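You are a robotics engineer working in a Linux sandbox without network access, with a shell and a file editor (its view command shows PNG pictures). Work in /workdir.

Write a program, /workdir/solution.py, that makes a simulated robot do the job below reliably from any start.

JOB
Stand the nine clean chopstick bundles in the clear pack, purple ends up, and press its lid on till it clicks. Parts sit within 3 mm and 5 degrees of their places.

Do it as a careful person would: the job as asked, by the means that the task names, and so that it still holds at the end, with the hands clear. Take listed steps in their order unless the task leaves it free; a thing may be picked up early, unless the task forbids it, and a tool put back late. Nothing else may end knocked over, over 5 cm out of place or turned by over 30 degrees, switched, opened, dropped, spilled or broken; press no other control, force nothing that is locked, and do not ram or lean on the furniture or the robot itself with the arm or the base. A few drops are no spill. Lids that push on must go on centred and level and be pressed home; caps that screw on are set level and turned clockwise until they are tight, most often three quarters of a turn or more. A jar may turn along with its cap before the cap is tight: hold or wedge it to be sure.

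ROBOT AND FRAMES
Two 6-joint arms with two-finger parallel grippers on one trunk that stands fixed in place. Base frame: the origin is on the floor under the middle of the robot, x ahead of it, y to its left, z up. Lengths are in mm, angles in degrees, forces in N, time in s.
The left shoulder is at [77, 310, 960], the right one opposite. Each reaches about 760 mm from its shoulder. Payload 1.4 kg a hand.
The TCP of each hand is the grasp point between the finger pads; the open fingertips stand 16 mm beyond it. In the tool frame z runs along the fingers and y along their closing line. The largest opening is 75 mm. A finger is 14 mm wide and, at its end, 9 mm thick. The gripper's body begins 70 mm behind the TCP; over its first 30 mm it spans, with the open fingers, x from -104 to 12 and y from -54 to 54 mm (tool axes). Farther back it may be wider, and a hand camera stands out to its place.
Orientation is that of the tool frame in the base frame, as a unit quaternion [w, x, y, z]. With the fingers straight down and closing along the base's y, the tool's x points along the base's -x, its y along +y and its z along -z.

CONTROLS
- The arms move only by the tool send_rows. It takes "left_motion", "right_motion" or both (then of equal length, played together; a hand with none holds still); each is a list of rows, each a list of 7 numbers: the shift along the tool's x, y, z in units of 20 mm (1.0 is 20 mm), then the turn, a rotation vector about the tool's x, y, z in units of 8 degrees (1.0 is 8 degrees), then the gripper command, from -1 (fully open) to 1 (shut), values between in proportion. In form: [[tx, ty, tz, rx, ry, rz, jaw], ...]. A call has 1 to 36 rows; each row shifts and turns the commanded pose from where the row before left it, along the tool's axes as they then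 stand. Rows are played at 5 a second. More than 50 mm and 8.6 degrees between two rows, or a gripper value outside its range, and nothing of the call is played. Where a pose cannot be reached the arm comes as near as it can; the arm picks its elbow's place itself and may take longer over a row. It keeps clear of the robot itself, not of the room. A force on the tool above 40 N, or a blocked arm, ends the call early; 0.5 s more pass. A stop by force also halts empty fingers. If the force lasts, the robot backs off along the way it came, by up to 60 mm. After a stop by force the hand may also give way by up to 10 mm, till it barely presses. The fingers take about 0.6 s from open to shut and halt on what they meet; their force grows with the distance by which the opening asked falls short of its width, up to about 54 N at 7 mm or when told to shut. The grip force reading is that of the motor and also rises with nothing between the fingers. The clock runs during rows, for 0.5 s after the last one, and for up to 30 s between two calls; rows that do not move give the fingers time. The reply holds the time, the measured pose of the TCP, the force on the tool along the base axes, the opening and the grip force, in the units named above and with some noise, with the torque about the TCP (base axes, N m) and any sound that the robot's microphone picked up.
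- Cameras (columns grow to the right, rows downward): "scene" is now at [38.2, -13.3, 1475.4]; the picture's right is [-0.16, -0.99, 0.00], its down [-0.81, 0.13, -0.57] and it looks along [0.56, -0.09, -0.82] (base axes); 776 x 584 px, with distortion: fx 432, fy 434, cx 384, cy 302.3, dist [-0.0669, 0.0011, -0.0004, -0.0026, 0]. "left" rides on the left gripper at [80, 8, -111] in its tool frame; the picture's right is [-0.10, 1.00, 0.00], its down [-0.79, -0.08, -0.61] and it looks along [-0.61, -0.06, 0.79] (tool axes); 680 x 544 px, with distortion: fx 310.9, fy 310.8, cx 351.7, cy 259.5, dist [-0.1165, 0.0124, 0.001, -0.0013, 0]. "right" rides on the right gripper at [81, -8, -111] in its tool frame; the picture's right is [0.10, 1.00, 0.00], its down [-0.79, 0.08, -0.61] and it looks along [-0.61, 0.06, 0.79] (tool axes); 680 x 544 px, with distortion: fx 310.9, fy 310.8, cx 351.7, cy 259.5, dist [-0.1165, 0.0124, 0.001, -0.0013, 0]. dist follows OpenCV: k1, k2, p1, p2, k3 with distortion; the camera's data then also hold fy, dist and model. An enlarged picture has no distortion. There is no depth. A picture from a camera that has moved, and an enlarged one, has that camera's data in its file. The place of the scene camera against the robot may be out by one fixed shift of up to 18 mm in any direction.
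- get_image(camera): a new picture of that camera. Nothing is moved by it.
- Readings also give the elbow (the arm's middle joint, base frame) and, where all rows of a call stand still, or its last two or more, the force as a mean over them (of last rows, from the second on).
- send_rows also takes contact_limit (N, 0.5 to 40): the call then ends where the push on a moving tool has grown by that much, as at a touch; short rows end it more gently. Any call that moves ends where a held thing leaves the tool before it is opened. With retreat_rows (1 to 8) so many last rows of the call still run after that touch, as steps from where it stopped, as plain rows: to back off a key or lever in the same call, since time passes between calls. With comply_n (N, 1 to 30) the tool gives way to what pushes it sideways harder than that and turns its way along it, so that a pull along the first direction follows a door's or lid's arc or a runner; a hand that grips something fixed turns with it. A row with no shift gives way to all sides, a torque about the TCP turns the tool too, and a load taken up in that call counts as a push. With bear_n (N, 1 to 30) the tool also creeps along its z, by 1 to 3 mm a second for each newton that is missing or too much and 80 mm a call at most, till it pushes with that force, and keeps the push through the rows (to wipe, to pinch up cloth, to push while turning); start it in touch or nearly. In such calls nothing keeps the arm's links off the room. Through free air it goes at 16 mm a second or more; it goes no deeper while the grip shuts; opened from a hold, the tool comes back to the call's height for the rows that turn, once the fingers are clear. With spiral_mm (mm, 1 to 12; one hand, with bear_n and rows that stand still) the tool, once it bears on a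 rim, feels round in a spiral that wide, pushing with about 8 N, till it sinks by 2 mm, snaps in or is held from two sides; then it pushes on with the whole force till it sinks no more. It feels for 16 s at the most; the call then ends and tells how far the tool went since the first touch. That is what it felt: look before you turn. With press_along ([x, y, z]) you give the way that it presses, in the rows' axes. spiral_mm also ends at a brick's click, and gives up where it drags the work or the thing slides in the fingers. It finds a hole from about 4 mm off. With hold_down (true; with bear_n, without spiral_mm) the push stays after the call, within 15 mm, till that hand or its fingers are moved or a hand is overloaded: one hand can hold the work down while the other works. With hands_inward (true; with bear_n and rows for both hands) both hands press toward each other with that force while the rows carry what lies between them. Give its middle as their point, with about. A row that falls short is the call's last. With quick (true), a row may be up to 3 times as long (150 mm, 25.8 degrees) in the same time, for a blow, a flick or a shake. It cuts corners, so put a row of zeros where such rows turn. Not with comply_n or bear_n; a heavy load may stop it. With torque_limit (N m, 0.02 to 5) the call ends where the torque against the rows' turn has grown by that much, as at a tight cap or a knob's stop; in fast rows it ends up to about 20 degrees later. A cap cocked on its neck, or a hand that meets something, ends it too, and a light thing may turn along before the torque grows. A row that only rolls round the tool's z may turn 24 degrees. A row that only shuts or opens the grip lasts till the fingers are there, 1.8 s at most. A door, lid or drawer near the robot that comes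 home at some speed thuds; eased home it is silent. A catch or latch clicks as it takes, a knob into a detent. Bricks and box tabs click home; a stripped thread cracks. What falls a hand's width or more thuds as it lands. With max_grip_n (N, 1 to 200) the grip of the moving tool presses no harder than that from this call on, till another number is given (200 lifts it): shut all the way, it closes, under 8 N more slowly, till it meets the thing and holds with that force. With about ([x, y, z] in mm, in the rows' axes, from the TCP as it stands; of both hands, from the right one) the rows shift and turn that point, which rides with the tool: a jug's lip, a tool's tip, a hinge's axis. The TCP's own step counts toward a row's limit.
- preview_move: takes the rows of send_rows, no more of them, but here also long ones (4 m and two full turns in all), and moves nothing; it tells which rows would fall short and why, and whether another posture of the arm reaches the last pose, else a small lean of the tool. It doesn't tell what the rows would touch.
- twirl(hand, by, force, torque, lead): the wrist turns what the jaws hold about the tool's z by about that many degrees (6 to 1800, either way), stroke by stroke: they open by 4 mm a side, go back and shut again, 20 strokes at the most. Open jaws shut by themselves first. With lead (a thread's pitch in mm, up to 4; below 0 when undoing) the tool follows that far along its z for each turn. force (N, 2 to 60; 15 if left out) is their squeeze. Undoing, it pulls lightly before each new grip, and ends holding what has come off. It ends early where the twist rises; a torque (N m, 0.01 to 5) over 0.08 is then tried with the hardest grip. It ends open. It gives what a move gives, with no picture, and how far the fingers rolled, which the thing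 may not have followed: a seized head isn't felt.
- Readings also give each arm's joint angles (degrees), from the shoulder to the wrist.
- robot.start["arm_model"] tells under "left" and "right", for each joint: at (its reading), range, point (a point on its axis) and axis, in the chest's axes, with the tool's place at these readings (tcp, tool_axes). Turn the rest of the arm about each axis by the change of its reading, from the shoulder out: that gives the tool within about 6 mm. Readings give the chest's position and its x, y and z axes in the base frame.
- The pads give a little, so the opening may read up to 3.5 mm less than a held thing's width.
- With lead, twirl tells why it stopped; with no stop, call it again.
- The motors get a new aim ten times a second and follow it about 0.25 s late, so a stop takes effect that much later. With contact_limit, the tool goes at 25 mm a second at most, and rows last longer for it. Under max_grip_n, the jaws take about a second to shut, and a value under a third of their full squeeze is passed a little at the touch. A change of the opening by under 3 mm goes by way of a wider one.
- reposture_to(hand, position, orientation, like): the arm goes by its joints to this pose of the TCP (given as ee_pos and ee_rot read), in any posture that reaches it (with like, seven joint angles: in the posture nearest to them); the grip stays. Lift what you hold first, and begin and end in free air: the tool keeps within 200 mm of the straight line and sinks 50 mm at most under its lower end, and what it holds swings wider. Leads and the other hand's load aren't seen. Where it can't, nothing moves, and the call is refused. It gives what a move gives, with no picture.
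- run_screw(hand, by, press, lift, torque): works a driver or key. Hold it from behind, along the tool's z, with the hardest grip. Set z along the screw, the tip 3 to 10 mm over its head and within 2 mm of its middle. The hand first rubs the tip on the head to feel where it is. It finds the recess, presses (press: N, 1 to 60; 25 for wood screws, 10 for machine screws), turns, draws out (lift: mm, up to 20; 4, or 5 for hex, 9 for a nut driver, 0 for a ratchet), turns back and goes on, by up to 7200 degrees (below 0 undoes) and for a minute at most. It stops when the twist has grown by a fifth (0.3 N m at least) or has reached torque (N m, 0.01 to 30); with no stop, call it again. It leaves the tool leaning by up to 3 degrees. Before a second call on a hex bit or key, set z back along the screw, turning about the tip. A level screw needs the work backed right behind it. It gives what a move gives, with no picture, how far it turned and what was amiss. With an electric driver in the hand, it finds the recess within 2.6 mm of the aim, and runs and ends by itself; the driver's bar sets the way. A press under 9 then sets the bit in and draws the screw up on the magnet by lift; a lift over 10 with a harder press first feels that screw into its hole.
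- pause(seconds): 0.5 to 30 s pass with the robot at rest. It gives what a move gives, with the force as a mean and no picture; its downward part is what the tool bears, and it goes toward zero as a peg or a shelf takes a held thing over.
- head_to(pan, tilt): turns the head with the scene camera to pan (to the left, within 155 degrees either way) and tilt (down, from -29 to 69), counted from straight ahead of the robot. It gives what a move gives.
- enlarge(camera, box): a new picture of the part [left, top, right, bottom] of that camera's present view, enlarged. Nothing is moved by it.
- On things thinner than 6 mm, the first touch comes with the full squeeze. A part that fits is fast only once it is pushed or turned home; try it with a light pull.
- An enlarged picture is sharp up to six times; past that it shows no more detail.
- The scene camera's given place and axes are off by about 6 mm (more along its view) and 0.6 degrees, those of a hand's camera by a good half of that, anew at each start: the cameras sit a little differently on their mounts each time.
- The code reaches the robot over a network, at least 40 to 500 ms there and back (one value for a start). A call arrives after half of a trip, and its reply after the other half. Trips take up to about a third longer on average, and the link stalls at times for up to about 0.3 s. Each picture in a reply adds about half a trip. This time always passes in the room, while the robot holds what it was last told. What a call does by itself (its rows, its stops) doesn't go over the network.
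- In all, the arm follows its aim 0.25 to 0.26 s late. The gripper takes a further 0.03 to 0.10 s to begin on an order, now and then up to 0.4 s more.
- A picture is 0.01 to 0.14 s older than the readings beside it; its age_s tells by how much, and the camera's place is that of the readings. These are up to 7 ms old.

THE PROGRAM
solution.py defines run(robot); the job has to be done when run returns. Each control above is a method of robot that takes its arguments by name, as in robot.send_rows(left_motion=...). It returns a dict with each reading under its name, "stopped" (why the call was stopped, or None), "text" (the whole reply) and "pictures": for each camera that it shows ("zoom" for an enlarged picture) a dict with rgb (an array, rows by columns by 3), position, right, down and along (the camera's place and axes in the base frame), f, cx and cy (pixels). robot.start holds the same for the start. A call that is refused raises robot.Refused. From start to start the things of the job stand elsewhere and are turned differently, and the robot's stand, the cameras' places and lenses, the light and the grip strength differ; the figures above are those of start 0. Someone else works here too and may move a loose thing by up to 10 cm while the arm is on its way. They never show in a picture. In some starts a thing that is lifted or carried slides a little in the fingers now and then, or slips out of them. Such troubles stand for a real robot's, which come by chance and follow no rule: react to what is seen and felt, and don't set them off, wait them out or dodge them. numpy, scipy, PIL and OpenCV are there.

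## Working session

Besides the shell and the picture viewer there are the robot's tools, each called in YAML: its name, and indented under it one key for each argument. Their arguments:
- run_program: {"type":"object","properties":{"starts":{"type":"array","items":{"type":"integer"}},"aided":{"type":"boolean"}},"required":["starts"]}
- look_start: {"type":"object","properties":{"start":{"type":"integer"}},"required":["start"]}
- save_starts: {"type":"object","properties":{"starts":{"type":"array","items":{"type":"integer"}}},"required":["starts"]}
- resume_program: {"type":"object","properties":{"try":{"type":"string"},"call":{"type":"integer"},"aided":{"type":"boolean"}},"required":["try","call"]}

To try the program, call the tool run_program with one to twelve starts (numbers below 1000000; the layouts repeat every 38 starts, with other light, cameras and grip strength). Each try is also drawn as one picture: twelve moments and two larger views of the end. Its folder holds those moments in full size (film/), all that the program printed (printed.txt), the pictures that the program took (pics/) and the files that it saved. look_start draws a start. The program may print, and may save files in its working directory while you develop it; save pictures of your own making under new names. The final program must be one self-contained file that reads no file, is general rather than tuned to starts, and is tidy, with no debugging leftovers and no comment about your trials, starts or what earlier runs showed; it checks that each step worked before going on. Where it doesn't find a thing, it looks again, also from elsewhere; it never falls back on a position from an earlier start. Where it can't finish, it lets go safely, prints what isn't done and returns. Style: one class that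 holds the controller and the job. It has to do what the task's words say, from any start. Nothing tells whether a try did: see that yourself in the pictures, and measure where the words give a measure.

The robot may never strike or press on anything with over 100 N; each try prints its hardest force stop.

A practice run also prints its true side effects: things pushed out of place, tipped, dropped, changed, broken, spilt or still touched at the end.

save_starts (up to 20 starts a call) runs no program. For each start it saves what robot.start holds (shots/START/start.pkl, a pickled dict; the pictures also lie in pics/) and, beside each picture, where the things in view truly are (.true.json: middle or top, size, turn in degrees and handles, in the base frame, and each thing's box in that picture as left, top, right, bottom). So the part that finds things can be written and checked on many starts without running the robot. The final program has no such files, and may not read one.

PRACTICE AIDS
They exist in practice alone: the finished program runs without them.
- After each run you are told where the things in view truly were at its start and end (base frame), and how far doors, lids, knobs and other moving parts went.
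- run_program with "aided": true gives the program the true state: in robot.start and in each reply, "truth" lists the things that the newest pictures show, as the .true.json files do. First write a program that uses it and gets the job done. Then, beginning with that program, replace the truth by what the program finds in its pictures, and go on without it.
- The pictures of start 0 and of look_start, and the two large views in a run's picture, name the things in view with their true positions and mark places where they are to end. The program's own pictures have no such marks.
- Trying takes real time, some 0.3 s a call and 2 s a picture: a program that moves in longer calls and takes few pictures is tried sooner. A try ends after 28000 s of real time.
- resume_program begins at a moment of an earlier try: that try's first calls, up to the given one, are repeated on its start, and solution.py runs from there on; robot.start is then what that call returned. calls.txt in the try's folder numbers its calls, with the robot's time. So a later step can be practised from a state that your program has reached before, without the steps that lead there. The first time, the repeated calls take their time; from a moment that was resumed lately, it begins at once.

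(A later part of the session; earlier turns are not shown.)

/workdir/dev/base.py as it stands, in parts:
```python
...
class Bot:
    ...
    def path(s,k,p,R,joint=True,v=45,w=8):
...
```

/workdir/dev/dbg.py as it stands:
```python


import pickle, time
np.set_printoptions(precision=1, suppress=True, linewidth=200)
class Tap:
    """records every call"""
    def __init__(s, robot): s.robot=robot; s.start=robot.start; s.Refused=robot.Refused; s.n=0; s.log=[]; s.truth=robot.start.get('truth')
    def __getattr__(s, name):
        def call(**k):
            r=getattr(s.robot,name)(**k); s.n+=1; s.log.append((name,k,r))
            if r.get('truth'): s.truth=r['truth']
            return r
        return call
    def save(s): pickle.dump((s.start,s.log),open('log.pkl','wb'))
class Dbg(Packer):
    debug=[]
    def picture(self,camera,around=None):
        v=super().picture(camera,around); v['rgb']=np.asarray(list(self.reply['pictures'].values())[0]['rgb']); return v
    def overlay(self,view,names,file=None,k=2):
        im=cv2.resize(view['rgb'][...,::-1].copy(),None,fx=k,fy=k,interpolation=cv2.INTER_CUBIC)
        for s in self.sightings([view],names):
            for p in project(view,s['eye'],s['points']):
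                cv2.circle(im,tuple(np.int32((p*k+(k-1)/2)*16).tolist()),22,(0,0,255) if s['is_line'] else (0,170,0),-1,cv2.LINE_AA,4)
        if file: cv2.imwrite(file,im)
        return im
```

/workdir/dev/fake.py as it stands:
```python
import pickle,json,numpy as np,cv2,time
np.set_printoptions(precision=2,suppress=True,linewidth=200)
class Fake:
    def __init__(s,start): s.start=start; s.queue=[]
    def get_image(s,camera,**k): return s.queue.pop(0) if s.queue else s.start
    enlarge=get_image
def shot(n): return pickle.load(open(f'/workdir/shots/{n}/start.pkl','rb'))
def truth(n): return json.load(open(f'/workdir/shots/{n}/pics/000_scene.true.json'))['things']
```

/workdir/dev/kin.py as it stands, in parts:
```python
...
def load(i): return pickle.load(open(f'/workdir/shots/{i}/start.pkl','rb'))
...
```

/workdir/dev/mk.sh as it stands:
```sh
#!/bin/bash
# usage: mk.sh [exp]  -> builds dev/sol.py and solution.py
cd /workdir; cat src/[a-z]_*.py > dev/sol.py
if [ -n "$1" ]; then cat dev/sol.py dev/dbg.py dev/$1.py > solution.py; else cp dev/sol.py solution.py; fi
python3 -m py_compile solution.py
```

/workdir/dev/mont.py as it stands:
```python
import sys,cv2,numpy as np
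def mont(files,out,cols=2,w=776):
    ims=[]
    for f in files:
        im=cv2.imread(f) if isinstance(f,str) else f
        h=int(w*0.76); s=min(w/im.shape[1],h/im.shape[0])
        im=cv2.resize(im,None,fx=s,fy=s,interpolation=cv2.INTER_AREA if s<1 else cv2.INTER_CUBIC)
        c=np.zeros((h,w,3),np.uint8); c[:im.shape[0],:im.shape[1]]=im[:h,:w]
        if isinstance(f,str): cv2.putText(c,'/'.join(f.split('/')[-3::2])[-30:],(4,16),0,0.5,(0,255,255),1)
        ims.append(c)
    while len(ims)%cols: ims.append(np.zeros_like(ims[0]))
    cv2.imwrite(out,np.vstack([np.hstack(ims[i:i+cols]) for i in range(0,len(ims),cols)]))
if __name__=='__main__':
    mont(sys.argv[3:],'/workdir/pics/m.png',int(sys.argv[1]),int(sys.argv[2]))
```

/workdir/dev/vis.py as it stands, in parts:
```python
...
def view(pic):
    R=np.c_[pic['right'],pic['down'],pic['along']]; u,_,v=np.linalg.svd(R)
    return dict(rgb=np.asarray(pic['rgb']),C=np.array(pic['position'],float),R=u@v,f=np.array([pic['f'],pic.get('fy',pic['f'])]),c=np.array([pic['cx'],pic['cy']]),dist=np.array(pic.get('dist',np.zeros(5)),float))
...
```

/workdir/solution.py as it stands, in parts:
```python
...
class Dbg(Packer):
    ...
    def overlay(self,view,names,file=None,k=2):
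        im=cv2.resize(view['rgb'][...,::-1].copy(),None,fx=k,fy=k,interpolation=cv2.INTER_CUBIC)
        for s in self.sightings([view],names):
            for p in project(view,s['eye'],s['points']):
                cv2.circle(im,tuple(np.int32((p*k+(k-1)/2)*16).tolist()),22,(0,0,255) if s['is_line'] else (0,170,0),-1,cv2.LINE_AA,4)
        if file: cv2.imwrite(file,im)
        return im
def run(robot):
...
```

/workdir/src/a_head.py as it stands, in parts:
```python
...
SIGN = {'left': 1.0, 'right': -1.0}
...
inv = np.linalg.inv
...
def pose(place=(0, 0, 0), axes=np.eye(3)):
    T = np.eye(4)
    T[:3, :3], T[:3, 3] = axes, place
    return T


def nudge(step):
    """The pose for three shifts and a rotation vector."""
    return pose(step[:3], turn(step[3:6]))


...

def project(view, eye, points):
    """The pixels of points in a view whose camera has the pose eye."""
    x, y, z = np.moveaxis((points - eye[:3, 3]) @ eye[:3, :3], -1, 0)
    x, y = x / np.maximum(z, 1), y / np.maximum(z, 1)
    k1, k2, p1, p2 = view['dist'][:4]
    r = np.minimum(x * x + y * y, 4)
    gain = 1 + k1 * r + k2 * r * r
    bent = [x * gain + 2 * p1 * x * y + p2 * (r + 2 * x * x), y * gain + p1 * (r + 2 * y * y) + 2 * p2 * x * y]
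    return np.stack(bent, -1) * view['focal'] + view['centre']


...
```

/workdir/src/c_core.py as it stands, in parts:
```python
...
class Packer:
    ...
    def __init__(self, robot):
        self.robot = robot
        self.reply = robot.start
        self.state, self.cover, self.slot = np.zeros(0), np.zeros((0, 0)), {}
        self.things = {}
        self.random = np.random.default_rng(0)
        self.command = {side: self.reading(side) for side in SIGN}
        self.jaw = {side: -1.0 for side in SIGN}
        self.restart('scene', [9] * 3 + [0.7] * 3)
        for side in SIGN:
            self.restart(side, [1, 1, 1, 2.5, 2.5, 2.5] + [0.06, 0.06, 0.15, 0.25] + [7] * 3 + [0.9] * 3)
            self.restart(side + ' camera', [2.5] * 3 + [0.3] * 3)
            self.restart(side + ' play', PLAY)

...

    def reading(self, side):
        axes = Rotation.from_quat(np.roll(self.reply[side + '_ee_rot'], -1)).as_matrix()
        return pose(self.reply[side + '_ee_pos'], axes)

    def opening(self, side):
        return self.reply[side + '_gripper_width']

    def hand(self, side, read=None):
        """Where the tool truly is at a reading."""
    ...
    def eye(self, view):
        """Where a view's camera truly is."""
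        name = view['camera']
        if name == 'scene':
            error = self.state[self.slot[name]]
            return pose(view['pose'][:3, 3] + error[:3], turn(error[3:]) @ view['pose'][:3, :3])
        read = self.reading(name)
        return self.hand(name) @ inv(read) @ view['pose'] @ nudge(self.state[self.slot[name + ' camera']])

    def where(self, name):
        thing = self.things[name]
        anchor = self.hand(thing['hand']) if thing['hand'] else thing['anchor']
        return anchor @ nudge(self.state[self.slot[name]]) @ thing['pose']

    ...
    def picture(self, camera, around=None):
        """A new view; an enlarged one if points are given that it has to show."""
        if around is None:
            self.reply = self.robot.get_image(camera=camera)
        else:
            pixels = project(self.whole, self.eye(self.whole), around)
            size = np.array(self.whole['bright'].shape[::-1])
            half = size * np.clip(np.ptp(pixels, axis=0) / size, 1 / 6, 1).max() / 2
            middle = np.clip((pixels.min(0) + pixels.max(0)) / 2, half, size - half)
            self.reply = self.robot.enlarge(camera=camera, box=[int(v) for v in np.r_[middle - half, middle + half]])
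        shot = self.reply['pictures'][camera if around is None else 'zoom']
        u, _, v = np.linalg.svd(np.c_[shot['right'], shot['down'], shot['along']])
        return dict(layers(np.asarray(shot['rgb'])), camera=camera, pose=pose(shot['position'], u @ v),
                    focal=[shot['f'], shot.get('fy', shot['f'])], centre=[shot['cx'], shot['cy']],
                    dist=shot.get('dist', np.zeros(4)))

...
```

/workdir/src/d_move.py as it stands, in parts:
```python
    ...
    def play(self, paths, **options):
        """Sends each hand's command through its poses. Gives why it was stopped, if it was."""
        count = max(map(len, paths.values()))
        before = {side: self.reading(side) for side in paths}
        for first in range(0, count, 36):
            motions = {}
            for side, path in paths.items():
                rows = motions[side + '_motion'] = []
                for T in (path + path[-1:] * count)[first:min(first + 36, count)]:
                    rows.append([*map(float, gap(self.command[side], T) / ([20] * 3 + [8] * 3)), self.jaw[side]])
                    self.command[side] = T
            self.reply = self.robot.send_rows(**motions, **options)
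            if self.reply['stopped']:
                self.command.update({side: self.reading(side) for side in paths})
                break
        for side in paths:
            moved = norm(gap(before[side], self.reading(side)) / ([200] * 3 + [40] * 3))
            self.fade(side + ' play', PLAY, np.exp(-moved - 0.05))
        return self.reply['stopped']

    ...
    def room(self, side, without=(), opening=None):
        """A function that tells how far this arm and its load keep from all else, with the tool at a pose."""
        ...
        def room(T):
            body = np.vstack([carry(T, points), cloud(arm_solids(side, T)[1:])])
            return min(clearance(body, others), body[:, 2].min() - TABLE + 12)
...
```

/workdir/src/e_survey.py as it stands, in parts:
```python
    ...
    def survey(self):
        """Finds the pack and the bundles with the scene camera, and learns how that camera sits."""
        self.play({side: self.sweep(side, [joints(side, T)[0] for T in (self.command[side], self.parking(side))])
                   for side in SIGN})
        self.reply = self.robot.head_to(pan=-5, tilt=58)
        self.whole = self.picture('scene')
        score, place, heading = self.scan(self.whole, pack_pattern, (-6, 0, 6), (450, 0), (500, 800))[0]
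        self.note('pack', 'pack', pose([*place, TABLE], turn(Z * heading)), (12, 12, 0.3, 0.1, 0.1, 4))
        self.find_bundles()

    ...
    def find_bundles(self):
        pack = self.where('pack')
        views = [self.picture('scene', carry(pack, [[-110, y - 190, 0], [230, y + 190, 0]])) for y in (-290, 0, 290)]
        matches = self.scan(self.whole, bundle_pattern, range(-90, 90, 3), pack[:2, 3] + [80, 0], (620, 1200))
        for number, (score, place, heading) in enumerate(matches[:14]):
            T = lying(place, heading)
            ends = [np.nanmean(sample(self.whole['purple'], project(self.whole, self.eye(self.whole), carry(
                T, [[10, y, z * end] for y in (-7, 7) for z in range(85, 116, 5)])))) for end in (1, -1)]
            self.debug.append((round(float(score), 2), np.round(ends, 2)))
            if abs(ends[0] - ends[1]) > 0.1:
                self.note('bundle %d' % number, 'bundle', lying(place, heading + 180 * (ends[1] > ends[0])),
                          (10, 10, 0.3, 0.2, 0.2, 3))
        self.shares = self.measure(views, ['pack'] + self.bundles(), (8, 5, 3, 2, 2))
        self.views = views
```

run_program:
  starts: [1,4,9,21,26,27,33,37]

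```text
start 1: the program crashed; ended at 7 s after 6 calls; force stops 0; side effects: none; picture: runs/007_start1/film.png
truly, at the start (base frame, mm): chopstick bundle middle [514.0, -39.0, 752.0], turned -81.0 degrees; chopstick bundle middle [435.0, 22.0, 752.0], turned -91.0 degrees; chopstick bundle middle [412.0, 87.0, 752.0], turned -91.0 degrees; chopstick bundle middle [453.0, 136.0, 752.0], turned -91.0 degrees; chopstick bundle middle [424.0, 192.0, 752.0], turned -89.0 degrees; chopstick bundle middle [420.0, -269.0, 752.0], turned -87.0 degrees; chopstick bundle middle [444.0, -379.0, 752.0], turned -89.0 degrees; chopstick bundle middle [449.0, -439.0, 752.0], turned -91.0 degrees; chopstick bundle middle [467.0, -511.0, 752.0], turned -96.0 degrees; clear lid middle [575.0, -170.0, 822.0], turned 98.0 degrees; clear pack middle [385.0, -150.0, 818.0], turned -90.0 degrees; spoilt bundle middle [433.0, -324.0, 752.0], turned -89.0 degrees; scrap tray middle [335.0, 445.0, 752.0], turned -90.0 degrees; thumb nut middle [460.0, 325.0, 747.0], turned -90.0 degrees; thumb nut middle [460.0, 375.0, 747.0], turned -90.0 degrees; cover clip middle [520.0, 325.0, 749.0], turned -90.0 degrees
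truly, at the end (base frame, mm): chopstick bundle middle [514.0, -39.0, 752.0], turned -81.0 degrees; chopstick bundle middle [435.0, 22.0, 752.0], turned -91.0 degrees; chopstick bundle middle [412.0, 87.0, 752.0], turned -91.0 degrees; chopstick bundle middle [453.0, 136.0, 752.0], turned -91.0 degrees; chopstick bundle middle [424.0, 192.0, 752.0], turned -89.0 degrees; chopstick bundle middle [420.0, -269.0, 752.0], turned -87.0 degrees; chopstick bundle middle [444.0, -379.0, 752.0], turned -89.0 degrees; chopstick bundle middle [449.0, -439.0, 752.0], turned -91.0 degrees; chopstick bundle middle [467.0, -511.0, 752.0], turned -96.0 degrees; clear lid middle [575.0, -170.0, 822.0], turned 98.0 degrees; scrap tray middle [335.0, 445.0, 752.0], turned -90.0 degrees; yellow chopstick rest middle [320.0, -605.0, 748.0], turned 5.0 degrees; element cover middle [420.0, 500.0, 747.0], turned -90.0 degrees; blue chopstick rest middle [320.0, -675.0, 748.0], turned -6.0 degrees; thumb nut middle [460.0, 375.0, 747.0], turned -90.0 degrees; thumb nut middle [460.0, 325.0, 747.0], turned -90.0 degrees
Traceback (most recent call last):
  File "solution.py", line 619, in run
    P.survey()
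    ~~~~~~~~^^
  File "solution.py", line 571, in survey
    self.find_bundles()
    ~~~~~~~~~~~~~~~~~^^
  File "solution.py", line 588, in find_bundles
    self.shares = self.measure(views, ['pack'] + self.bundles(), (8, 5, 3, 2, 2))
                  ~~~~~~~~~~~~^^^^^^^^^^^^^^^^^^^^^^^^^^^^^^^^^^^^^^^^^^^^^^^^^^^
  File "solution.py", line 416, in measure
    for seen in self.sightings(views, names):
                ~~~~~~~~~~~~~~^^^^^^^^^^^^^^
  File "solution.py", line 377, in sightings
    solids = self.solids(without=names)
  File "solution.py", line 338, in solids
    solids += hand_solids(self.hand(side), self.opening(side)) + arm_solids(side, self.reading(side))
                          ~~~~~~~~~^^^^^^
  File "solution.py", line 301, in hand
    read = self.reading(side) if read is None else read
           ~~~~~~~~~~~~^^^^^^
  File "solution.py", line 293, in reading
    axes = Rotation.from_quat(np.roll(self.reply[side + '_ee_rot'], -1)).as_matrix()
                                      ~~~~~~~~~~^^^^^^^^^^^^^^^^^^
KeyError: 'right_ee_rot'

start 4: the program crashed; ended at 6 s after 6 calls; force stops 0; side effects: none; picture: runs/007_start4/film.png
truly, at the start (base frame, mm): chopstick bundle middle [491.0, 170.0, 752.0], turned -87.0 degrees; chopstick bundle middle [548.0, 223.0, 752.0], turned -88.0 degrees; chopstick bundle middle [485.0, 283.0, 752.0], turned -90.0 degrees; chopstick bundle middle [504.0, 340.0, 752.0], turned -89.0 degrees; chopstick bundle middle [453.0, 398.0, 752.0], turned -89.0 degrees; chopstick bundle middle [505.0, -73.0, 752.0], turned -87.0 degrees; chopstick bundle middle [490.0, -178.0, 752.0], turned -89.0 degrees; chopstick bundle middle [576.0, -232.0, 752.0], turned -89.0 degrees; chopstick bundle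 middle [502.0, -319.0, 752.0], turned -74.0 degrees; clear lid middle [666.0, 59.0, 822.0], turned 16.0 degrees; yellow chopstick rest middle [370.0, -405.0, 748.0], turned 5.0 degrees; blue chopstick rest middle [370.0, -475.0, 748.0], turned -6.0 degrees; scrap tray middle [385.0, 645.0, 752.0], turned -90.0 degrees; thumb nut middle [510.0, 525.0, 747.0], turned -90.0 degrees; red chopstick middle [550.0, -417.0, 758.0], turned 0.0 degrees; black chopstick middle [550.0, -445.0, 758.0], turned 0.0 degrees
truly, at the end (base frame, mm): chopstick bundle middle [491.0, 170.0, 752.0], turned -87.0 degrees; chopstick bundle middle [548.0, 223.0, 752.0], turned -88.0 degrees; chopstick bundle middle [485.0, 283.0, 752.0], turned -90.0 degrees; chopstick bundle middle [504.0, 340.0, 752.0], turned -89.0 degrees; chopstick bundle middle [453.0, 398.0, 752.0], turned -89.0 degrees; chopstick bundle middle [505.0, -73.0, 752.0], turned -87.0 degrees; chopstick bundle middle [490.0, -178.0, 752.0], turned -89.0 degrees; chopstick bundle middle [576.0, -232.0, 752.0], turned -89.0 degrees; chopstick bundle middle [502.0, -319.0, 752.0], turned -74.0 degrees; clear lid middle [666.0, 59.0, 822.0], turned 16.0 degrees; blue chopstick rest middle [370.0, -475.0, 748.0], turned -6.0 degrees; yellow chopstick rest middle [370.0, -405.0, 748.0], turned 5.0 degrees; scrap tray middle [385.0, 645.0, 752.0], turned -90.0 degrees; thumb nut middle [510.0, 525.0, 747.0], turned -90.0 degrees; thumb nut middle [510.0, 575.0, 747.0], turned -90.0 degrees; bamboo case middle [455.0, -715.0, 753.0], turned -90.0 degrees
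Traceback (most recent call last):
  File "solution.py", line 619, in run
    P.survey()
    ~~~~~~~~^^
  File "solution.py", line 571, in survey
    self.find_bundles()
    ~~~~~~~~~~~~~~~~~^^
  File "solution.py", line 588, in find_bundles
    self.shares = self.measure(views, ['pack'] + self.bundles(), (8, 5, 3, 2, 2))
                  ~~~~~~~~~~~~^^^^^^^^^^^^^^^^^^^^^^^^^^^^^^^^^^^^^^^^^^^^^^^^^^^
  File "solution.py", line 416, in measure
    for seen in self.sightings(views, names):
                ~~~~~~~~~~~~~~^^^^^^^^^^^^^^
  File "solution.py", line 377, in sightings
    solids = self.solids(without=names)
  File "solution.py", line 338, in solids
    solids += hand_solids(self.hand(side), self.opening(side)) + arm_solids(side, self.reading(side))
                          ~~~~~~~~~^^^^^^
  File "solution.py", line 301, in hand
    read = self.reading(side) if read is None else read
           ~~~~~~~~~~~~^^^^^^
  File "solution.py", line 293, in reading
    axes = Rotation.from_quat(np.roll(self.reply[side + '_ee_rot'], -1)).as_matrix()
                                      ~~~~~~~~~~^^^^^^^^^^^^^^^^^^
KeyError: 'left_ee_rot'

start 9: the program crashed; ended at 4 s after 6 calls; force stops 0; side effects: none; picture: runs/007_start9/film.png
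truly, at the start (base frame, mm): chopstick bundle middle [517.0, 162.0, 752.0], turned -96.0 degrees; chopstick bundle middle [598.0, 228.0, 752.0], turned -91.0 degrees; chopstick bundle middle [525.0, 277.0, 752.0], turned -89.0 degrees; chopstick bundle middle [520.0, 338.0, 752.0], turned -89.0 degrees; chopstick bundle middle [530.0, 394.0, 752.0], turned -88.0 degrees; chopstick bundle middle [538.0, -52.0, 752.0], turned -98.0 degrees; chopstick bundle middle [523.0, -180.0, 752.0], turned -87.0 degrees; chopstick bundle middle [520.0, -239.0, 752.0], turned -91.0 degrees; chopstick bundle middle [542.0, -336.0, 752.0], turned -85.0 degrees; clear lid middle [703.0, 52.0, 822.0], turned 4.0 degrees; yellow chopstick rest middle [420.0, -405.0, 748.0], turned 5.0 degrees; blue chopstick rest middle [420.0, -475.0, 748.0], turned -6.0 degrees; scrap tray middle [435.0, 645.0, 752.0], turned -90.0 degrees; thumb nut middle [560.0, 525.0, 747.0], turned -90.0 degrees; thumb nut middle [560.0, 575.0, 747.0], turned -90.0 degrees; black chopstick middle [600.0, -445.0, 758.0], turned 0.0 degrees
truly, at the end (base frame, mm): chopstick bundle middle [517.0, 162.0, 752.0], turned -96.0 degrees; chopstick bundle middle [598.0, 228.0, 752.0], turned -91.0 degrees; chopstick bundle middle [525.0, 277.0, 752.0], turned -89.0 degrees; chopstick bundle middle [520.0, 338.0, 752.0], turned -89.0 degrees; chopstick bundle middle [530.0, 394.0, 752.0], turned -88.0 degrees; chopstick bundle middle [538.0, -52.0, 752.0], turned -98.0 degrees; chopstick bundle middle [523.0, -180.0, 752.0], turned -87.0 degrees; chopstick bundle middle [520.0, -239.0, 752.0], turned -91.0 degrees; chopstick bundle middle [542.0, -336.0, 752.0], turned -85.0 degrees; clear lid middle [703.0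, 52.0, 822.0], turned 4.0 degrees; blue chopstick rest middle [420.0, -475.0, 748.0], turned -6.0 degrees; yellow chopstick rest middle [420.0, -405.0, 748.0], turned 5.0 degrees; scrap tray middle [435.0, 645.0, 752.0], turned -90.0 degrees; thumb nut middle [560.0, 525.0, 747.0], turned -90.0 degrees; thumb nut middle [560.0, 575.0, 747.0], turned -90.0 degrees; bamboo case middle [505.0, -715.0, 753.0], turned -90.0 degrees
Traceback (most recent call last):
  File "solution.py", line 619, in run
    P.survey()
    ~~~~~~~~^^
  File "solution.py", line 571, in survey
    self.find_bundles()
    ~~~~~~~~~~~~~~~~~^^
  File "solution.py", line 588, in find_bundles
    self.shares = self.measure(views, ['pack'] + self.bundles(), (8, 5, 3, 2, 2))
                  ~~~~~~~~~~~~^^^^^^^^^^^^^^^^^^^^^^^^^^^^^^^^^^^^^^^^^^^^^^^^^^^
  File "solution.py", line 416, in measure
    for seen in self.sightings(views, names):
                ~~~~~~~~~~~~~~^^^^^^^^^^^^^^
  File "solution.py", line 377, in sightings
    solids = self.solids(without=names)
  File "solution.py", line 338, in solids
    solids += hand_solids(self.hand(side), self.opening(side)) + arm_solids(side, self.reading(side))
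                          ~~~~~~~~~^^^^^^
  File "solution.py", line 301, in hand
    read = self.reading(side) if read is None else read
           ~~~~~~~~~~~~^^^^^^
  File "solution.py", line 293, in reading
    axes = Rotation.from_quat(np.roll(self.reply[side + '_ee_rot'], -1)).as_matrix()
                                      ~~~~~~~~~~^^^^^^^^^^^^^^^^^^
KeyError: 'left_ee_rot'

start 21: the program crashed; ended at 5 s after 6 calls; force stops 0; side effects: none; picture: runs/007_start21/film.png
truly, at the start (base frame, mm): chopstick bundle middle [522.0, 12.0, 752.0], turned -90.0 degrees; chopstick bundle middle [514.0, 62.0, 752.0], turned -90.0 degrees; chopstick bundle middle [546.0, 141.0, 752.0], turned -90.0 degrees; chopstick bundle middle [659.0, 187.0, 752.0], turned -92.0 degrees; chopstick bundle middle [487.0, 236.0, 752.0], turned -89.0 degrees; chopstick bundle middle [530.0, -220.0, 752.0], turned -91.0 degrees; chopstick bundle middle [549.0, -331.0, 752.0], turned -89.0 degrees; chopstick bundle middle [545.0, -380.0, 752.0], turned -88.0 degrees; chopstick bundle middle [514.0, -456.0, 752.0], turned -89.0 degrees; clear lid middle [686.0, -97.0, 822.0], turned -33.0 degrees; scrap tray middle [435.0, 495.0, 752.0], turned -90.0 degrees; yellow chopstick rest middle [420.0, -555.0, 748.0], turned 5.0 degrees; blue chopstick rest middle [420.0, -625.0, 748.0], turned -6.0 degrees; element cover middle [520.0, 550.0, 747.0], turned -90.0 degrees; thumb nut middle [560.0, 425.0, 747.0], turned -90.0 degrees; thumb nut middle [560.0, 375.0, 747.0], turned -90.0 degrees
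truly, at the end (base frame, mm): chopstick bundle middle [522.0, 12.0, 752.0], turned -90.0 degrees; chopstick bundle middle [514.0, 62.0, 752.0], turned -90.0 degrees; chopstick bundle middle [546.0, 141.0, 752.0], turned -90.0 degrees; chopstick bundle middle [659.0, 187.0, 752.0], turned -92.0 degrees; chopstick bundle middle [487.0, 236.0, 752.0], turned -89.0 degrees; chopstick bundle middle [530.0, -220.0, 752.0], turned -91.0 degrees; chopstick bundle middle [549.0, -331.0, 752.0], turned -89.0 degrees; chopstick bundle middle [545.0, -380.0, 752.0], turned -88.0 degrees; chopstick bundle middle [514.0, -456.0, 752.0], turned -89.0 degrees; clear lid middle [686.0, -97.0, 822.0], turned -33.0 degrees; scrap tray middle [435.0, 495.0, 752.0], turned -90.0 degrees; yellow chopstick rest middle [420.0, -555.0, 748.0], turned 5.0 degrees; blue chopstick rest middle [420.0, -625.0, 748.0], turned -6.0 degrees; element cover middle [520.0, 550.0, 747.0], turned -90.0 degrees; thumb nut middle [560.0, 425.0, 747.0], turned -90.0 degrees; thumb nut middle [560.0, 375.0, 747.0], turned -90.0 degrees
Traceback (most recent call last):
  File "solution.py", line 619, in run
    P.survey()
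    ~~~~~~~~^^
  File "solution.py", line 571, in survey
    self.find_bundles()
    ~~~~~~~~~~~~~~~~~^^
  File "solution.py", line 588, in find_bundles
    self.shares = self.measure(views, ['pack'] + self.bundles(), (8, 5, 3, 2, 2))
                  ~~~~~~~~~~~~^^^^^^^^^^^^^^^^^^^^^^^^^^^^^^^^^^^^^^^^^^^^^^^^^^^
  File "solution.py", line 416, in measure
    for seen in self.sightings(views, names):
                ~~~~~~~~~~~~~~^^^^^^^^^^^^^^
  File "solution.py", line 377, in sightings
    solids = self.solids(without=names)
  File "solution.py", line 338, in solids
    solids += hand_solids(self.hand(side), self.opening(side)) + arm_solids(side, self.reading(side))
                          ~~~~~~~~~^^^^^^
  File "solution.py", line 301, in hand
    read = self.reading(side) if read is None else read
           ~~~~~~~~~~~~^^^^^^
  File "solution.py", line 293, in reading
    axes = Rotation.from_quat(np.roll(self.reply[side + '_ee_rot'], -1)).as_matrix()
                                      ~~~~~~~~~~^^^^^^^^^^^^^^^^^^
KeyError: 'right_ee_rot'

start 26: the program crashed; ended at 6 s after 6 calls; force stops 0; side effects: none; picture: runs/007_start26/film.png
truly, at the start (base frame, mm): chopstick bundle middle [554.0, 5.0, 752.0], turned -97.0 degrees; chopstick bundle middle [565.0, 83.0, 752.0], turned -91.0 degrees; chopstick bundle middle [524.0, 126.0, 752.0], turned -90.0 degrees; chopstick bundle middle [517.0, 184.0, 752.0], turned -88.0 degrees; chopstick bundle middle [526.0, 242.0, 752.0], turned -89.0 degrees; chopstick bundle middle [539.0, -217.0, 752.0], turned -91.0 degrees; chopstick bundle middle [593.0, -328.0, 752.0], turned -93.0 degrees; chopstick bundle middle [548.0, -386.0, 752.0], turned -89.0 degrees; chopstick bundle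 middle [486.0, -490.0, 752.0], turned -82.0 degrees; clear lid middle [656.0, -110.0, 822.0], turned -152.0 degrees; scrap tray middle [435.0, 495.0, 752.0], turned -90.0 degrees; yellow chopstick rest middle [420.0, -555.0, 748.0], turned 5.0 degrees; blue chopstick rest middle [420.0, -625.0, 748.0], turned -6.0 degrees; element cover middle [520.0, 550.0, 747.0], turned -90.0 degrees; thumb nut middle [560.0, 425.0, 747.0], turned -90.0 degrees; thumb nut middle [560.0, 375.0, 747.0], turned -90.0 degrees
truly, at the end (base frame, mm): chopstick bundle middle [554.0, 5.0, 752.0], turned -97.0 degrees; chopstick bundle middle [565.0, 83.0, 752.0], turned -91.0 degrees; chopstick bundle middle [524.0, 126.0, 752.0], turned -90.0 degrees; chopstick bundle middle [517.0, 184.0, 752.0], turned -88.0 degrees; chopstick bundle middle [526.0, 242.0, 752.0], turned -89.0 degrees; chopstick bundle middle [539.0, -217.0, 752.0], turned -91.0 degrees; chopstick bundle middle [593.0, -328.0, 752.0], turned -93.0 degrees; chopstick bundle middle [548.0, -386.0, 752.0], turned -89.0 degrees; chopstick bundle middle [486.0, -490.0, 752.0], turned -82.0 degrees; clear lid middle [656.0, -110.0, 822.0], turned -152.0 degrees; yellow chopstick rest middle [420.0, -555.0, 748.0], turned 5.0 degrees; scrap tray middle [435.0, 495.0, 752.0], turned -90.0 degrees; blue chopstick rest middle [420.0, -625.0, 748.0], turned -6.0 degrees; element cover middle [520.0, 550.0, 747.0], turned -90.0 degrees; thumb nut middle [560.0, 425.0, 747.0], turned -90.0 degrees; thumb nut middle [560.0, 375.0, 747.0], turned -90.0 degrees
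Traceback (most recent call last):
  File "solution.py", line 619, in run
    P.survey()
    ~~~~~~~~^^
  File "solution.py", line 571, in survey
    self.find_bundles()
    ~~~~~~~~~~~~~~~~~^^
  File "solution.py", line 588, in find_bundles
    self.shares = self.measure(views, ['pack'] + self.bundles(), (8, 5, 3, 2, 2))
                  ~~~~~~~~~~~~^^^^^^^^^^^^^^^^^^^^^^^^^^^^^^^^^^^^^^^^^^^^^^^^^^^
  File "solution.py", line 416, in measure
    for seen in self.sightings(views, names):
                ~~~~~~~~~~~~~~^^^^^^^^^^^^^^
  File "solution.py", line 377, in sightings
    solids = self.solids(without=names)
  File "solution.py", line 338, in solids
    solids += hand_solids(self.hand(side), self.opening(side)) + arm_solids(side, self.reading(side))
                          ~~~~~~~~~^^^^^^
  File "solution.py", line 301, in hand
    read = self.reading(side) if read is None else read
           ~~~~~~~~~~~~^^^^^^
  File "solution.py", line 293, in reading
    axes = Rotation.from_quat(np.roll(self.reply[side + '_ee_rot'], -1)).as_matrix()
                                      ~~~~~~~~~~^^^^^^^^^^^^^^^^^^
KeyError: 'right_ee_rot'

start 27: the program crashed; ended at 5 s after 6 calls; force stops 0; side effects: none; picture: runs/007_start27/film.png
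truly, at the start (base frame, mm): chopstick bundle middle [394.0, 48.0, 752.0], turned -93.0 degrees; chopstick bundle middle [371.0, 115.0, 752.0], turned -92.0 degrees; chopstick bundle middle [357.0, 183.0, 752.0], turned -91.0 degrees; chopstick bundle middle [383.0, 236.0, 752.0], turned -91.0 degrees; chopstick bundle middle [374.0, 292.0, 752.0], turned -89.0 degrees; chopstick bundle middle [359.0, -156.0, 752.0], turned -80.0 degrees; chopstick bundle middle [409.0, -285.0, 752.0], turned -87.0 degrees; chopstick bundle middle [382.0, -333.0, 752.0], turned -90.0 degrees; chopstick bundle middle [379.0, -406.0, 752.0], turned -89.0 degrees; clear lid middle [471.0, -51.0, 822.0], turned -87.0 degrees; clear pack middle [335.0, -50.0, 818.0], turned -90.0 degrees; spoilt bundle middle [383.0, -224.0, 752.0], turned -89.0 degrees; leaflet middle [691.0, -61.0, 873.0], turned -75.0 degrees
truly, at the end (base frame, mm): chopstick bundle middle [394.0, 48.0, 752.0], turned -93.0 degrees; chopstick bundle middle [371.0, 115.0, 752.0], turned -92.0 degrees; chopstick bundle middle [357.0, 183.0, 752.0], turned -91.0 degrees; chopstick bundle middle [383.0, 236.0, 752.0], turned -91.0 degrees; chopstick bundle middle [374.0, 292.0, 752.0], turned -89.0 degrees; chopstick bundle middle [359.0, -156.0, 752.0], turned -80.0 degrees; chopstick bundle middle [409.0, -285.0, 752.0], turned -87.0 degrees; chopstick bundle middle [382.0, -333.0, 752.0], turned -90.0 degrees; chopstick bundle middle [379.0, -406.0, 752.0], turned -89.0 degrees; clear lid middle [471.0, -51.0, 822.0], turned -87.0 degrees; yellow chopstick rest middle [270.0, -505.0, 748.0], turned 5.0 degrees; scrap tray middle [285.0, 545.0, 752.0], turned -90.0 degrees; blue chopstick rest middle [270.0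, -575.0, 748.0], turned -6.0 degrees; thumb nut middle [410.0, 475.0, 747.0], turned -90.0 degrees; thumb nut middle [410.0, 425.0, 747.0], turned -90.0 degrees; element cover middle [370.0, 600.0, 747.0], turned -90.0 degrees
Traceback (most recent call last):
  File "solution.py", line 619, in run
    P.survey()
    ~~~~~~~~^^
  File "solution.py", line 571, in survey
    self.find_bundles()
    ~~~~~~~~~~~~~~~~~^^
  File "solution.py", line 588, in find_bundles
    self.shares = self.measure(views, ['pack'] + self.bundles(), (8, 5, 3, 2, 2))
                  ~~~~~~~~~~~~^^^^^^^^^^^^^^^^^^^^^^^^^^^^^^^^^^^^^^^^^^^^^^^^^^^
  File "solution.py", line 416, in measure
    for seen in self.sightings(views, names):
                ~~~~~~~~~~~~~~^^^^^^^^^^^^^^
  File "solution.py", line 377, in sightings
    solids = self.solids(without=names)
  File "solution.py", line 338, in solids
    solids += hand_solids(self.hand(side), self.opening(side)) + arm_solids(side, self.reading(side))
                          ~~~~~~~~~^^^^^^
  File "solution.py", line 301, in hand
    read = self.reading(side) if read is None else read
           ~~~~~~~~~~~~^^^^^^
  File "solution.py", line 293, in reading
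    axes = Rotation.from_quat(np.roll(self.reply[side + '_ee_rot'], -1)).as_matrix()
                                      ~~~~~~~~~~^^^^^^^^^^^^^^^^^^
KeyError: 'left_ee_rot'

start 33: the program crashed; ended at 4 s after 6 calls; force stops 0; side effects: none; picture: runs/007_start33/film.png
truly, at the start (base frame, mm): chopstick bundle middle [571.0, -32.0, 752.0], turned -96.0 degrees; chopstick bundle middle [532.0, 31.0, 752.0], turned -91.0 degrees; chopstick bundle middle [525.0, 85.0, 752.0], turned -93.0 degrees; chopstick bundle middle [533.0, 136.0, 752.0], turned -91.0 degrees; chopstick bundle middle [535.0, 187.0, 752.0], turned -93.0 degrees; chopstick bundle middle [615.0, -263.0, 752.0], turned -93.0 degrees; chopstick bundle middle [572.0, -385.0, 752.0], turned -93.0 degrees; chopstick bundle middle [532.0, -433.0, 752.0], turned -90.0 degrees; chopstick bundle middle [563.0, -527.0, 752.0], turned -84.0 degrees; clear lid middle [649.0, -140.0, 822.0], turned -110.0 degrees; scrap tray middle [435.0, 445.0, 752.0], turned -90.0 degrees; yellow chopstick rest middle [420.0, -605.0, 748.0], turned 5.0 degrees; thumb nut middle [560.0, 325.0, 747.0], turned -90.0 degrees; blue chopstick rest middle [420.0, -675.0, 748.0], turned -6.0 degrees; thumb nut middle [560.0, 375.0, 747.0], turned -90.0 degrees; element cover middle [520.0, 500.0, 747.0], turned -90.0 degrees
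truly, at the end (base frame, mm): chopstick bundle middle [571.0, -32.0, 752.0], turned -96.0 degrees; chopstick bundle middle [532.0, 31.0, 752.0], turned -91.0 degrees; chopstick bundle middle [525.0, 85.0, 752.0], turned -93.0 degrees; chopstick bundle middle [533.0, 136.0, 752.0], turned -91.0 degrees; chopstick bundle middle [535.0, 187.0, 752.0], turned -93.0 degrees; chopstick bundle middle [615.0, -263.0, 752.0], turned -93.0 degrees; chopstick bundle middle [572.0, -385.0, 752.0], turned -93.0 degrees; chopstick bundle middle [532.0, -433.0, 752.0], turned -90.0 degrees; chopstick bundle middle [563.0, -527.0, 752.0], turned -84.0 degrees; clear lid middle [649.0, -140.0, 822.0], turned -110.0 degrees; scrap tray middle [435.0, 445.0, 752.0], turned -90.0 degrees; yellow chopstick rest middle [420.0, -605.0, 748.0], turned 5.0 degrees; blue chopstick rest middle [420.0, -675.0, 748.0], turned -6.0 degrees; element cover middle [520.0, 500.0, 747.0], turned -90.0 degrees; spoilt bundle middle [533.0, -324.0, 752.0], turned -89.0 degrees; thumb nut middle [560.0, 375.0, 747.0], turned -90.0 degrees
Traceback (most recent call last):
  File "solution.py", line 619, in run
    P.survey()
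    ~~~~~~~~^^
  File "solution.py", line 571, in survey
    self.find_bundles()
    ~~~~~~~~~~~~~~~~~^^
  File "solution.py", line 588, in find_bundles
    self.shares = self.measure(views, ['pack'] + self.bundles(), (8, 5, 3, 2, 2))
                  ~~~~~~~~~~~~^^^^^^^^^^^^^^^^^^^^^^^^^^^^^^^^^^^^^^^^^^^^^^^^^^^
  File "solution.py", line 416, in measure
    for seen in self.sightings(views, names):
                ~~~~~~~~~~~~~~^^^^^^^^^^^^^^
  File "solution.py", line 377, in sightings
    solids = self.solids(without=names)
  File "solution.py", line 338, in solids
    solids += hand_solids(self.hand(side), self.opening(side)) + arm_solids(side, self.reading(side))
                          ~~~~~~~~~^^^^^^
  File "solution.py", line 301, in hand
    read = self.reading(side) if read is None else read
           ~~~~~~~~~~~~^^^^^^
  File "solution.py", line 293, in reading
    axes = Rotation.from_quat(np.roll(self.reply[side + '_ee_rot'], -1)).as_matrix()
                                      ~~~~~~~~~~^^^^^^^^^^^^^^^^^^
KeyError: 'right_ee_rot'

start 37: the program crashed; ended at 5 s after 6 calls; force stops 0; side effects: none; picture: runs/007_start37/film.png
truly, at the start (base frame, mm): chopstick bundle middle [395.0, 154.0, 752.0], turned -94.0 degrees; chopstick bundle middle [457.0, 228.0, 752.0], turned -91.0 degrees; chopstick bundle middle [404.0, 280.0, 752.0], turned -86.0 degrees; chopstick bundle middle [433.0, 336.0, 752.0], turned -91.0 degrees; chopstick bundle middle [507.0, 394.0, 752.0], turned -90.0 degrees; chopstick bundle middle [396.0, -38.0, 752.0], turned -93.0 degrees; chopstick bundle middle [444.0, -179.0, 752.0], turned -89.0 degrees; chopstick bundle middle [432.0, -233.0, 752.0], turned -90.0 degrees; chopstick bundle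 middle [394.0, -319.0, 752.0], turned -108.0 degrees; clear lid middle [623.0, 48.0, 822.0], turned 14.0 degrees; clear pack middle [385.0, 50.0, 818.0], turned -90.0 degrees; spoilt bundle middle [433.0, -124.0, 752.0], turned -89.0 degrees; thumb nut middle [460.0, 525.0, 747.0], turned -90.0 degrees; yellow chopstick rest middle [320.0, -405.0, 748.0], turned 5.0 degrees; cover clip middle [520.0, 525.0, 749.0], turned -90.0 degrees
truly, at the end (base frame, mm): chopstick bundle middle [395.0, 154.0, 752.0], turned -94.0 degrees; chopstick bundle middle [457.0, 228.0, 752.0], turned -91.0 degrees; chopstick bundle middle [404.0, 280.0, 752.0], turned -86.0 degrees; chopstick bundle middle [433.0, 336.0, 752.0], turned -91.0 degrees; chopstick bundle middle [507.0, 394.0, 752.0], turned -90.0 degrees; chopstick bundle middle [396.0, -38.0, 752.0], turned -93.0 degrees; chopstick bundle middle [444.0, -179.0, 752.0], turned -89.0 degrees; chopstick bundle middle [432.0, -233.0, 752.0], turned -90.0 degrees; chopstick bundle middle [394.0, -319.0, 752.0], turned -108.0 degrees; clear lid middle [623.0, 48.0, 822.0], turned 14.0 degrees; blue chopstick rest middle [320.0, -475.0, 748.0], turned -6.0 degrees; yellow chopstick rest middle [320.0, -405.0, 748.0], turned 5.0 degrees; scrap tray middle [335.0, 645.0, 752.0], turned -90.0 degrees; thumb nut middle [460.0, 525.0, 747.0], turned -90.0 degrees; thumb nut middle [460.0, 575.0, 747.0], turned -90.0 degrees; yellow chopstick middle [500.0, -473.0, 758.0], turned 0.0 degrees
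Traceback (most recent call last):
  File "solution.py", line 619, in run
    P.survey()
    ~~~~~~~~^^
  File "solution.py", line 571, in survey
    self.find_bundles()
    ~~~~~~~~~~~~~~~~~^^
  File "solution.py", line 588, in find_bundles
    self.shares = self.measure(views, ['pack'] + self.bundles(), (8, 5, 3, 2, 2))
                  ~~~~~~~~~~~~^^^^^^^^^^^^^^^^^^^^^^^^^^^^^^^^^^^^^^^^^^^^^^^^^^^
  File "solution.py", line 416, in measure
    for seen in self.sightings(views, names):
                ~~~~~~~~~~~~~~^^^^^^^^^^^^^^
  File "solution.py", line 377, in sightings
    solids = self.solids(without=names)
  File "solution.py", line 338, in solids
    solids += hand_solids(self.hand(side), self.opening(side)) + arm_solids(side, self.reading(side))
                          ~~~~~~~~~^^^^^^
  File "solution.py", line 301, in hand
    read = self.reading(side) if read is None else read
           ~~~~~~~~~~~~^^^^^^
  File "solution.py", line 293, in reading
    axes = Rotation.from_quat(np.roll(self.reply[side + '_ee_rot'], -1)).as_matrix()
                                      ~~~~~~~~~~^^^^^^^^^^^^^^^^^^
KeyError: 'left_ee_rot'
```

```bash
cd /workdir/src && python3 - <<'E'
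import re
s=open('c_core.py').read()
s=s.replace("""        self.reply = robot.start
""","""        self.read, self.opening = {}, {}
        self.take(robot.start)
        self.lens = {side: inv(self.read[side]) @ camera_pose(robot.start['pictures'][side]) for side in SIGN}
""")
s=s.replace("""    def reading(self, side):
        axes = Rotation.from_quat(np.roll(self.reply[side + '_ee_rot'], -1)).as_matrix()
        return pose(self.reply[side + '_ee_pos'], axes)

    def opening(self, side):
        return self.reply[side + '_gripper_width']
""","""    def take(self, reply):
        \"\"\"Keeps the readings of a reply.\"\"\"
        self.reply = reply
        for side in SIGN:
            axes = Rotation.from_quat(np.roll(reply[side + '_ee_rot'], -1)).as_matrix()
            self.read[side] = pose(reply[side + '_ee_pos'], axes)
            self.opening[side] = reply[side + '_gripper_width']
""")
s=s.replace("""        read = self.reading(name)
        return self.hand(name) @ inv(read) @ view['pose'] @ nudge(self.state[self.slot[name + ' camera']])""","""        return self.hand(name) @ self.lens[name] @ nudge(self.state[self.slot[name + ' camera']])""")
s=s.replace("self.reply = self.robot.get_image(camera=camera)","reply = self.robot.get_image(camera=camera)").replace("self.reply = self.robot.enlarge","reply = self.robot.enlarge")
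s=s.replace("""        shot = self.reply['pictures'][camera if around is None else 'zoom']
        u, _, v = np.linalg.svd(np.c_[shot['right'], shot['down'], shot['along']])
""","""        shot = reply['pictures'][camera if around is None else 'zoom']
        if camera in SIGN:
            self.read[camera] = camera_pose(shot) @ inv(self.lens[camera])
""").replace("pose=pose(shot['position'], u @ v)","pose=camera_pose(shot)")
open('c_core.py','w').write(s)
s=open('a_head.py').read()
s=s.replace('def project(','''def camera_pose(shot):
    u, _, v = np.linalg.svd(np.c_[shot['right'], shot['down'], shot['along']])
    return pose(shot['position'], u @ v)


def project(''')
open('a_head.py','w').write(s)
for f in('c_core.py','d_move.py','e_survey.py'):
    s=open(f).read()
    s=re.sub(r'self\.reading\((\w+)\)',r'self.read[\1]',s); s=re.sub(r'self\.opening\((\w+)\)',r'self.opening[\1]',s)
    s=s.replace("self.reply = self.robot.send_rows(**motions, **options)","self.take(self.robot.send_rows(**motions, **options))").replace("self.reply = self.robot.head_to(pan=-5, tilt=58)","self.take(self.robot.head_to(pan=-5, tilt=58))")
    s=s.replace("self.command = {side: self.read[side] for side in SIGN}","self.command = dict(self.read)")
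    open(f,'w').write(s)
s=open('../dev/dbg.py').read()
s=s.replace("list(self.reply['pictures']","list(self.robot.log[-1][2]['pictures']")
open('../dev/dbg.py','w').write(s)
E
cd /workdir && cat >> dev/fake.py <<'E'
class Replay:
    """feeds the logged replies of a run, in order"""
    class Refused(Exception): pass
    def __init__(s,run):
        import glob
        s.start,s.log=pickle.load(open(glob.glob(f'/workdir/runs/{run}*/log.pkl')[0] if not run.endswith('/') else f'/workdir/runs/{run}log.pkl','rb')); s.i=0
    def __getattr__(s,name):
        def call(**k):
            while s.log[s.i][0]!=name: s.i+=1
            s.i+=1; return s.log[s.i-1][2]
        return call
E
dev/mk.sh exp_a && cd dev && python3 - <<'E'
import sys; sys.path.insert(0,'..')
from fake import *
import solution as S, os
os.chdir('/tmp')
log=pickle.load(open('/workdir/runs/007_start1/log.pkl','rb'))
for n,k,r in log[1]: print(n,[x for x in r.keys() if not x.startswith('left')])
R=Replay('007_start1/'); P=S.Dbg(S.Tap(R)); t=time.time(); P.survey(); print(time.time()-t); print(P.debug); print({k:round(float(v),2) for k,v in P.shares.items()})
print(P.state[:6]); print([P.where(n)[:2,3] for n in P.things])
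t=time.time(); room=P.room('left'); [room(P.hand('left')) for i in range(100)]; print((time.time()-t)/100)
E
```

```text
send_rows ['stopped', 'text', 'time', 'right_ee_pos', 'right_ee_rot', 'right_wrist_force', 'right_wrist_torque', 'right_gripper_width', 'right_gripper_force', 'right_joint angles', 'right_elbow', "right joints allow a turn about the tool's z of", 'chest position', 'chest axes', 'head pan, tilt', 'pictures']
head_to ['stopped', 'text', 'time', 'right_ee_pos', 'right_ee_rot', 'right_wrist_force', 'right_wrist_torque', 'right_gripper_width', 'right_gripper_force', 'right_joint angles', 'right_elbow', 'chest position', 'chest axes', 'head pan, tilt', 'pictures']
get_image ['stopped', 'text', 'taken', 'pictures']
enlarge ['stopped', 'text', '3.28 times; it has an f, cx and cy of its own', 'pictures']
enlarge ['stopped', 'text', '3.63 times; it has an f, cx and cy of its own', 'pictures']
enlarge ['stopped', 'text', '4.09 times; it has an f, cx and cy of its own', 'pictures']
9.10053539276123
[(0.55, array([0. , 0.5], dtype=float32)), (0.55, array([0.4, 0. ], dtype=float32)), (0.53, array([0. , 0.5], dtype=float32)), (0.52, array([0. , 0.5], dtype=float32)), (0.48, array([0.5, 0. ], dtype=float32)), (0.48, array([0.3, 0. ], dtype=float32)), (0.48, array([0. , 0.5], dtype=float32)), (0.44, array([0.5, 0.1], dtype=float32)), (0.44, array([0. , 0.5], dtype=float32)), (0.42, array([-0. ,  0.3], dtype=float32)), (0.31, array([-0.1,  0. ], dtype=float32)), (0.3, array([ 0. , -0.1], dtype=float32)), (0.28, array([ 0. , -0.1], dtype=float32)), (0.22, array([-0.1, -0.1], dtype=float32))]
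{'pack': 1.0, 'bundle 0': 0.71, 'bundle 1': 0.93, 'bundle 2': 1.0, 'bundle 3': 0.93, 'bundle 4': 0.93, 'bundle 5': 0.91, 'bundle 6': 0.91, 'bundle 7': 0.92, 'bundle 8': 0.89, 'bundle 9': 0.41, 'bundle 10': 0.79, 'bundle 12': 0.42}
[-2.5  4.5 10.8 -0.2  0.1  0.1]
[array([ 391.4, -140.5]), array([519.1, -27.6]), array([419.9,  96.6]), array([460.6, 145.4]), array([442.3,  31.8]), array([ 426. , -258.6]), array([433.1, 201.6]), array([ 448. , -368.2]), array([ 453. , -427.8]), array([ 469.7, -499.2]), array([ 437.3, -310.8]), array([589.7, -19.9]), array([370. , 147.4])]
0.005792567729949951
```

```bash
cd /workdir && sed -i 's/if abs(ends\[0\] - ends\[1\]) > 0.1:/if abs(ends[0] - ends[1]) > 0.1 and max(ends) > 0.15:/' src/e_survey.py && dev/mk.sh exp_a
```

```text
(no output)
```

run_program:
  starts: [26]

```text
start 26: the program ran to its end; ended at 40 s after 16 calls; force stops 0; side effects: none; picture: runs/008_start26/film.png
truly, at the start (base frame, mm): chopstick bundle middle [554.0, 5.0, 752.0], turned -97.0 degrees; chopstick bundle middle [565.0, 83.0, 752.0], turned -91.0 degrees; chopstick bundle middle [524.0, 126.0, 752.0], turned -90.0 degrees; chopstick bundle middle [517.0, 184.0, 752.0], turned -88.0 degrees; chopstick bundle middle [526.0, 242.0, 752.0], turned -89.0 degrees; chopstick bundle middle [539.0, -217.0, 752.0], turned -91.0 degrees; chopstick bundle middle [593.0, -328.0, 752.0], turned -93.0 degrees; chopstick bundle middle [548.0, -386.0, 752.0], turned -89.0 degrees; chopstick bundle middle [486.0, -490.0, 752.0], turned -82.0 degrees; clear lid middle [656.0, -110.0, 822.0], turned -152.0 degrees; scrap tray middle [435.0, 495.0, 752.0], turned -90.0 degrees; yellow chopstick rest middle [420.0, -555.0, 748.0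], turned 5.0 degrees; blue chopstick rest middle [420.0, -625.0, 748.0], turned -6.0 degrees; element cover middle [520.0, 550.0, 747.0], turned -90.0 degrees; thumb nut middle [560.0, 425.0, 747.0], turned -90.0 degrees; thumb nut middle [560.0, 375.0, 747.0], turned -90.0 degrees
truly, at the end (base frame, mm): chopstick bundle middle [554.0, 5.0, 752.0], turned -97.0 degrees; chopstick bundle middle [565.0, 83.0, 752.0], turned -91.0 degrees; chopstick bundle middle [524.0, 126.0, 752.0], turned -90.0 degrees; chopstick bundle middle [517.0, 184.0, 752.0], turned -88.0 degrees; chopstick bundle middle [526.0, 242.0, 752.0], turned -89.0 degrees; chopstick bundle middle [539.0, -217.0, 752.0], turned -91.0 degrees; chopstick bundle middle [593.0, -328.0, 752.0], turned -93.0 degrees; chopstick bundle middle [548.0, -386.0, 752.0], turned -89.0 degrees; chopstick bundle middle [486.0, -490.0, 752.0], turned -82.0 degrees; clear lid middle [656.0, -110.0, 822.0], turned -152.0 degrees; scrap tray middle [435.0, 495.0, 752.0], turned -90.0 degrees; yellow chopstick rest middle [420.0, -555.0, 748.0], turned 5.0 degrees; blue chopstick rest middle [420.0, -625.0, 748.0], turned -6.0 degrees; element cover middle [520.0, 550.0, 747.0], turned -90.0 degrees; thumb nut middle [560.0, 425.0, 747.0], turned -90.0 degrees; thumb nut middle [560.0, 375.0, 747.0], turned -90.0 degrees
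[0.46, 0.59, 0.74, 0.89, 0.89, 0.91, 0.91, 0.91, 0.92, 0.92, 1.0]
skip left 0
l 0.70 l 0.78 skip right 0
r 0.92 r 0.86
```

```bash
cd /workdir/dev && cat > r1.py <<'E'
import sys; sys.path.insert(0,'..')
from fake import *
import solution as S, os
from mont import mont
os.chdir('/tmp')
R=Replay(sys.argv[1]+'/')
ims=[]
m0=S.Dbg.measure
def measure(s,views,names,*a,**k):
    r=m0(s,views,names,*a,**k); print(views[0]['camera'],np.round(list(r.values()),2).tolist())
    for v in views: ims.append(s.overlay(v,names))
    return r
S.Dbg.measure=measure; S.Tap.save=lambda s:0
S.run(R)
mont([ims[int(i)] for i in sys.argv[2].split(',')],'/workdir/pics/m.png',2,900)
E
python3 r1.py 008_start26 0,3
```

```text
scene [1.0, 0.59, 0.46, 0.89, 0.89, 0.91, 0.74, 0.92, 0.91, 0.92, 0.91]
[0.46, 0.59, 0.74, 0.89, 0.89, 0.91, 0.91, 0.91, 0.92, 0.92, 1.0]
skip left 0
left [0.96, 0.82, 0.7, 0.45, 0.45]
l 0.70 left [0.78, 0.2, 0.94, 0.85, 0.65]
l 0.78 skip right 0
right [0.96, 0.36, 0.92, 0.88, 0.93]
r 0.92 right [0.78, 0.23, 0.88, 0.93, 0.9]
r 0.88 
```

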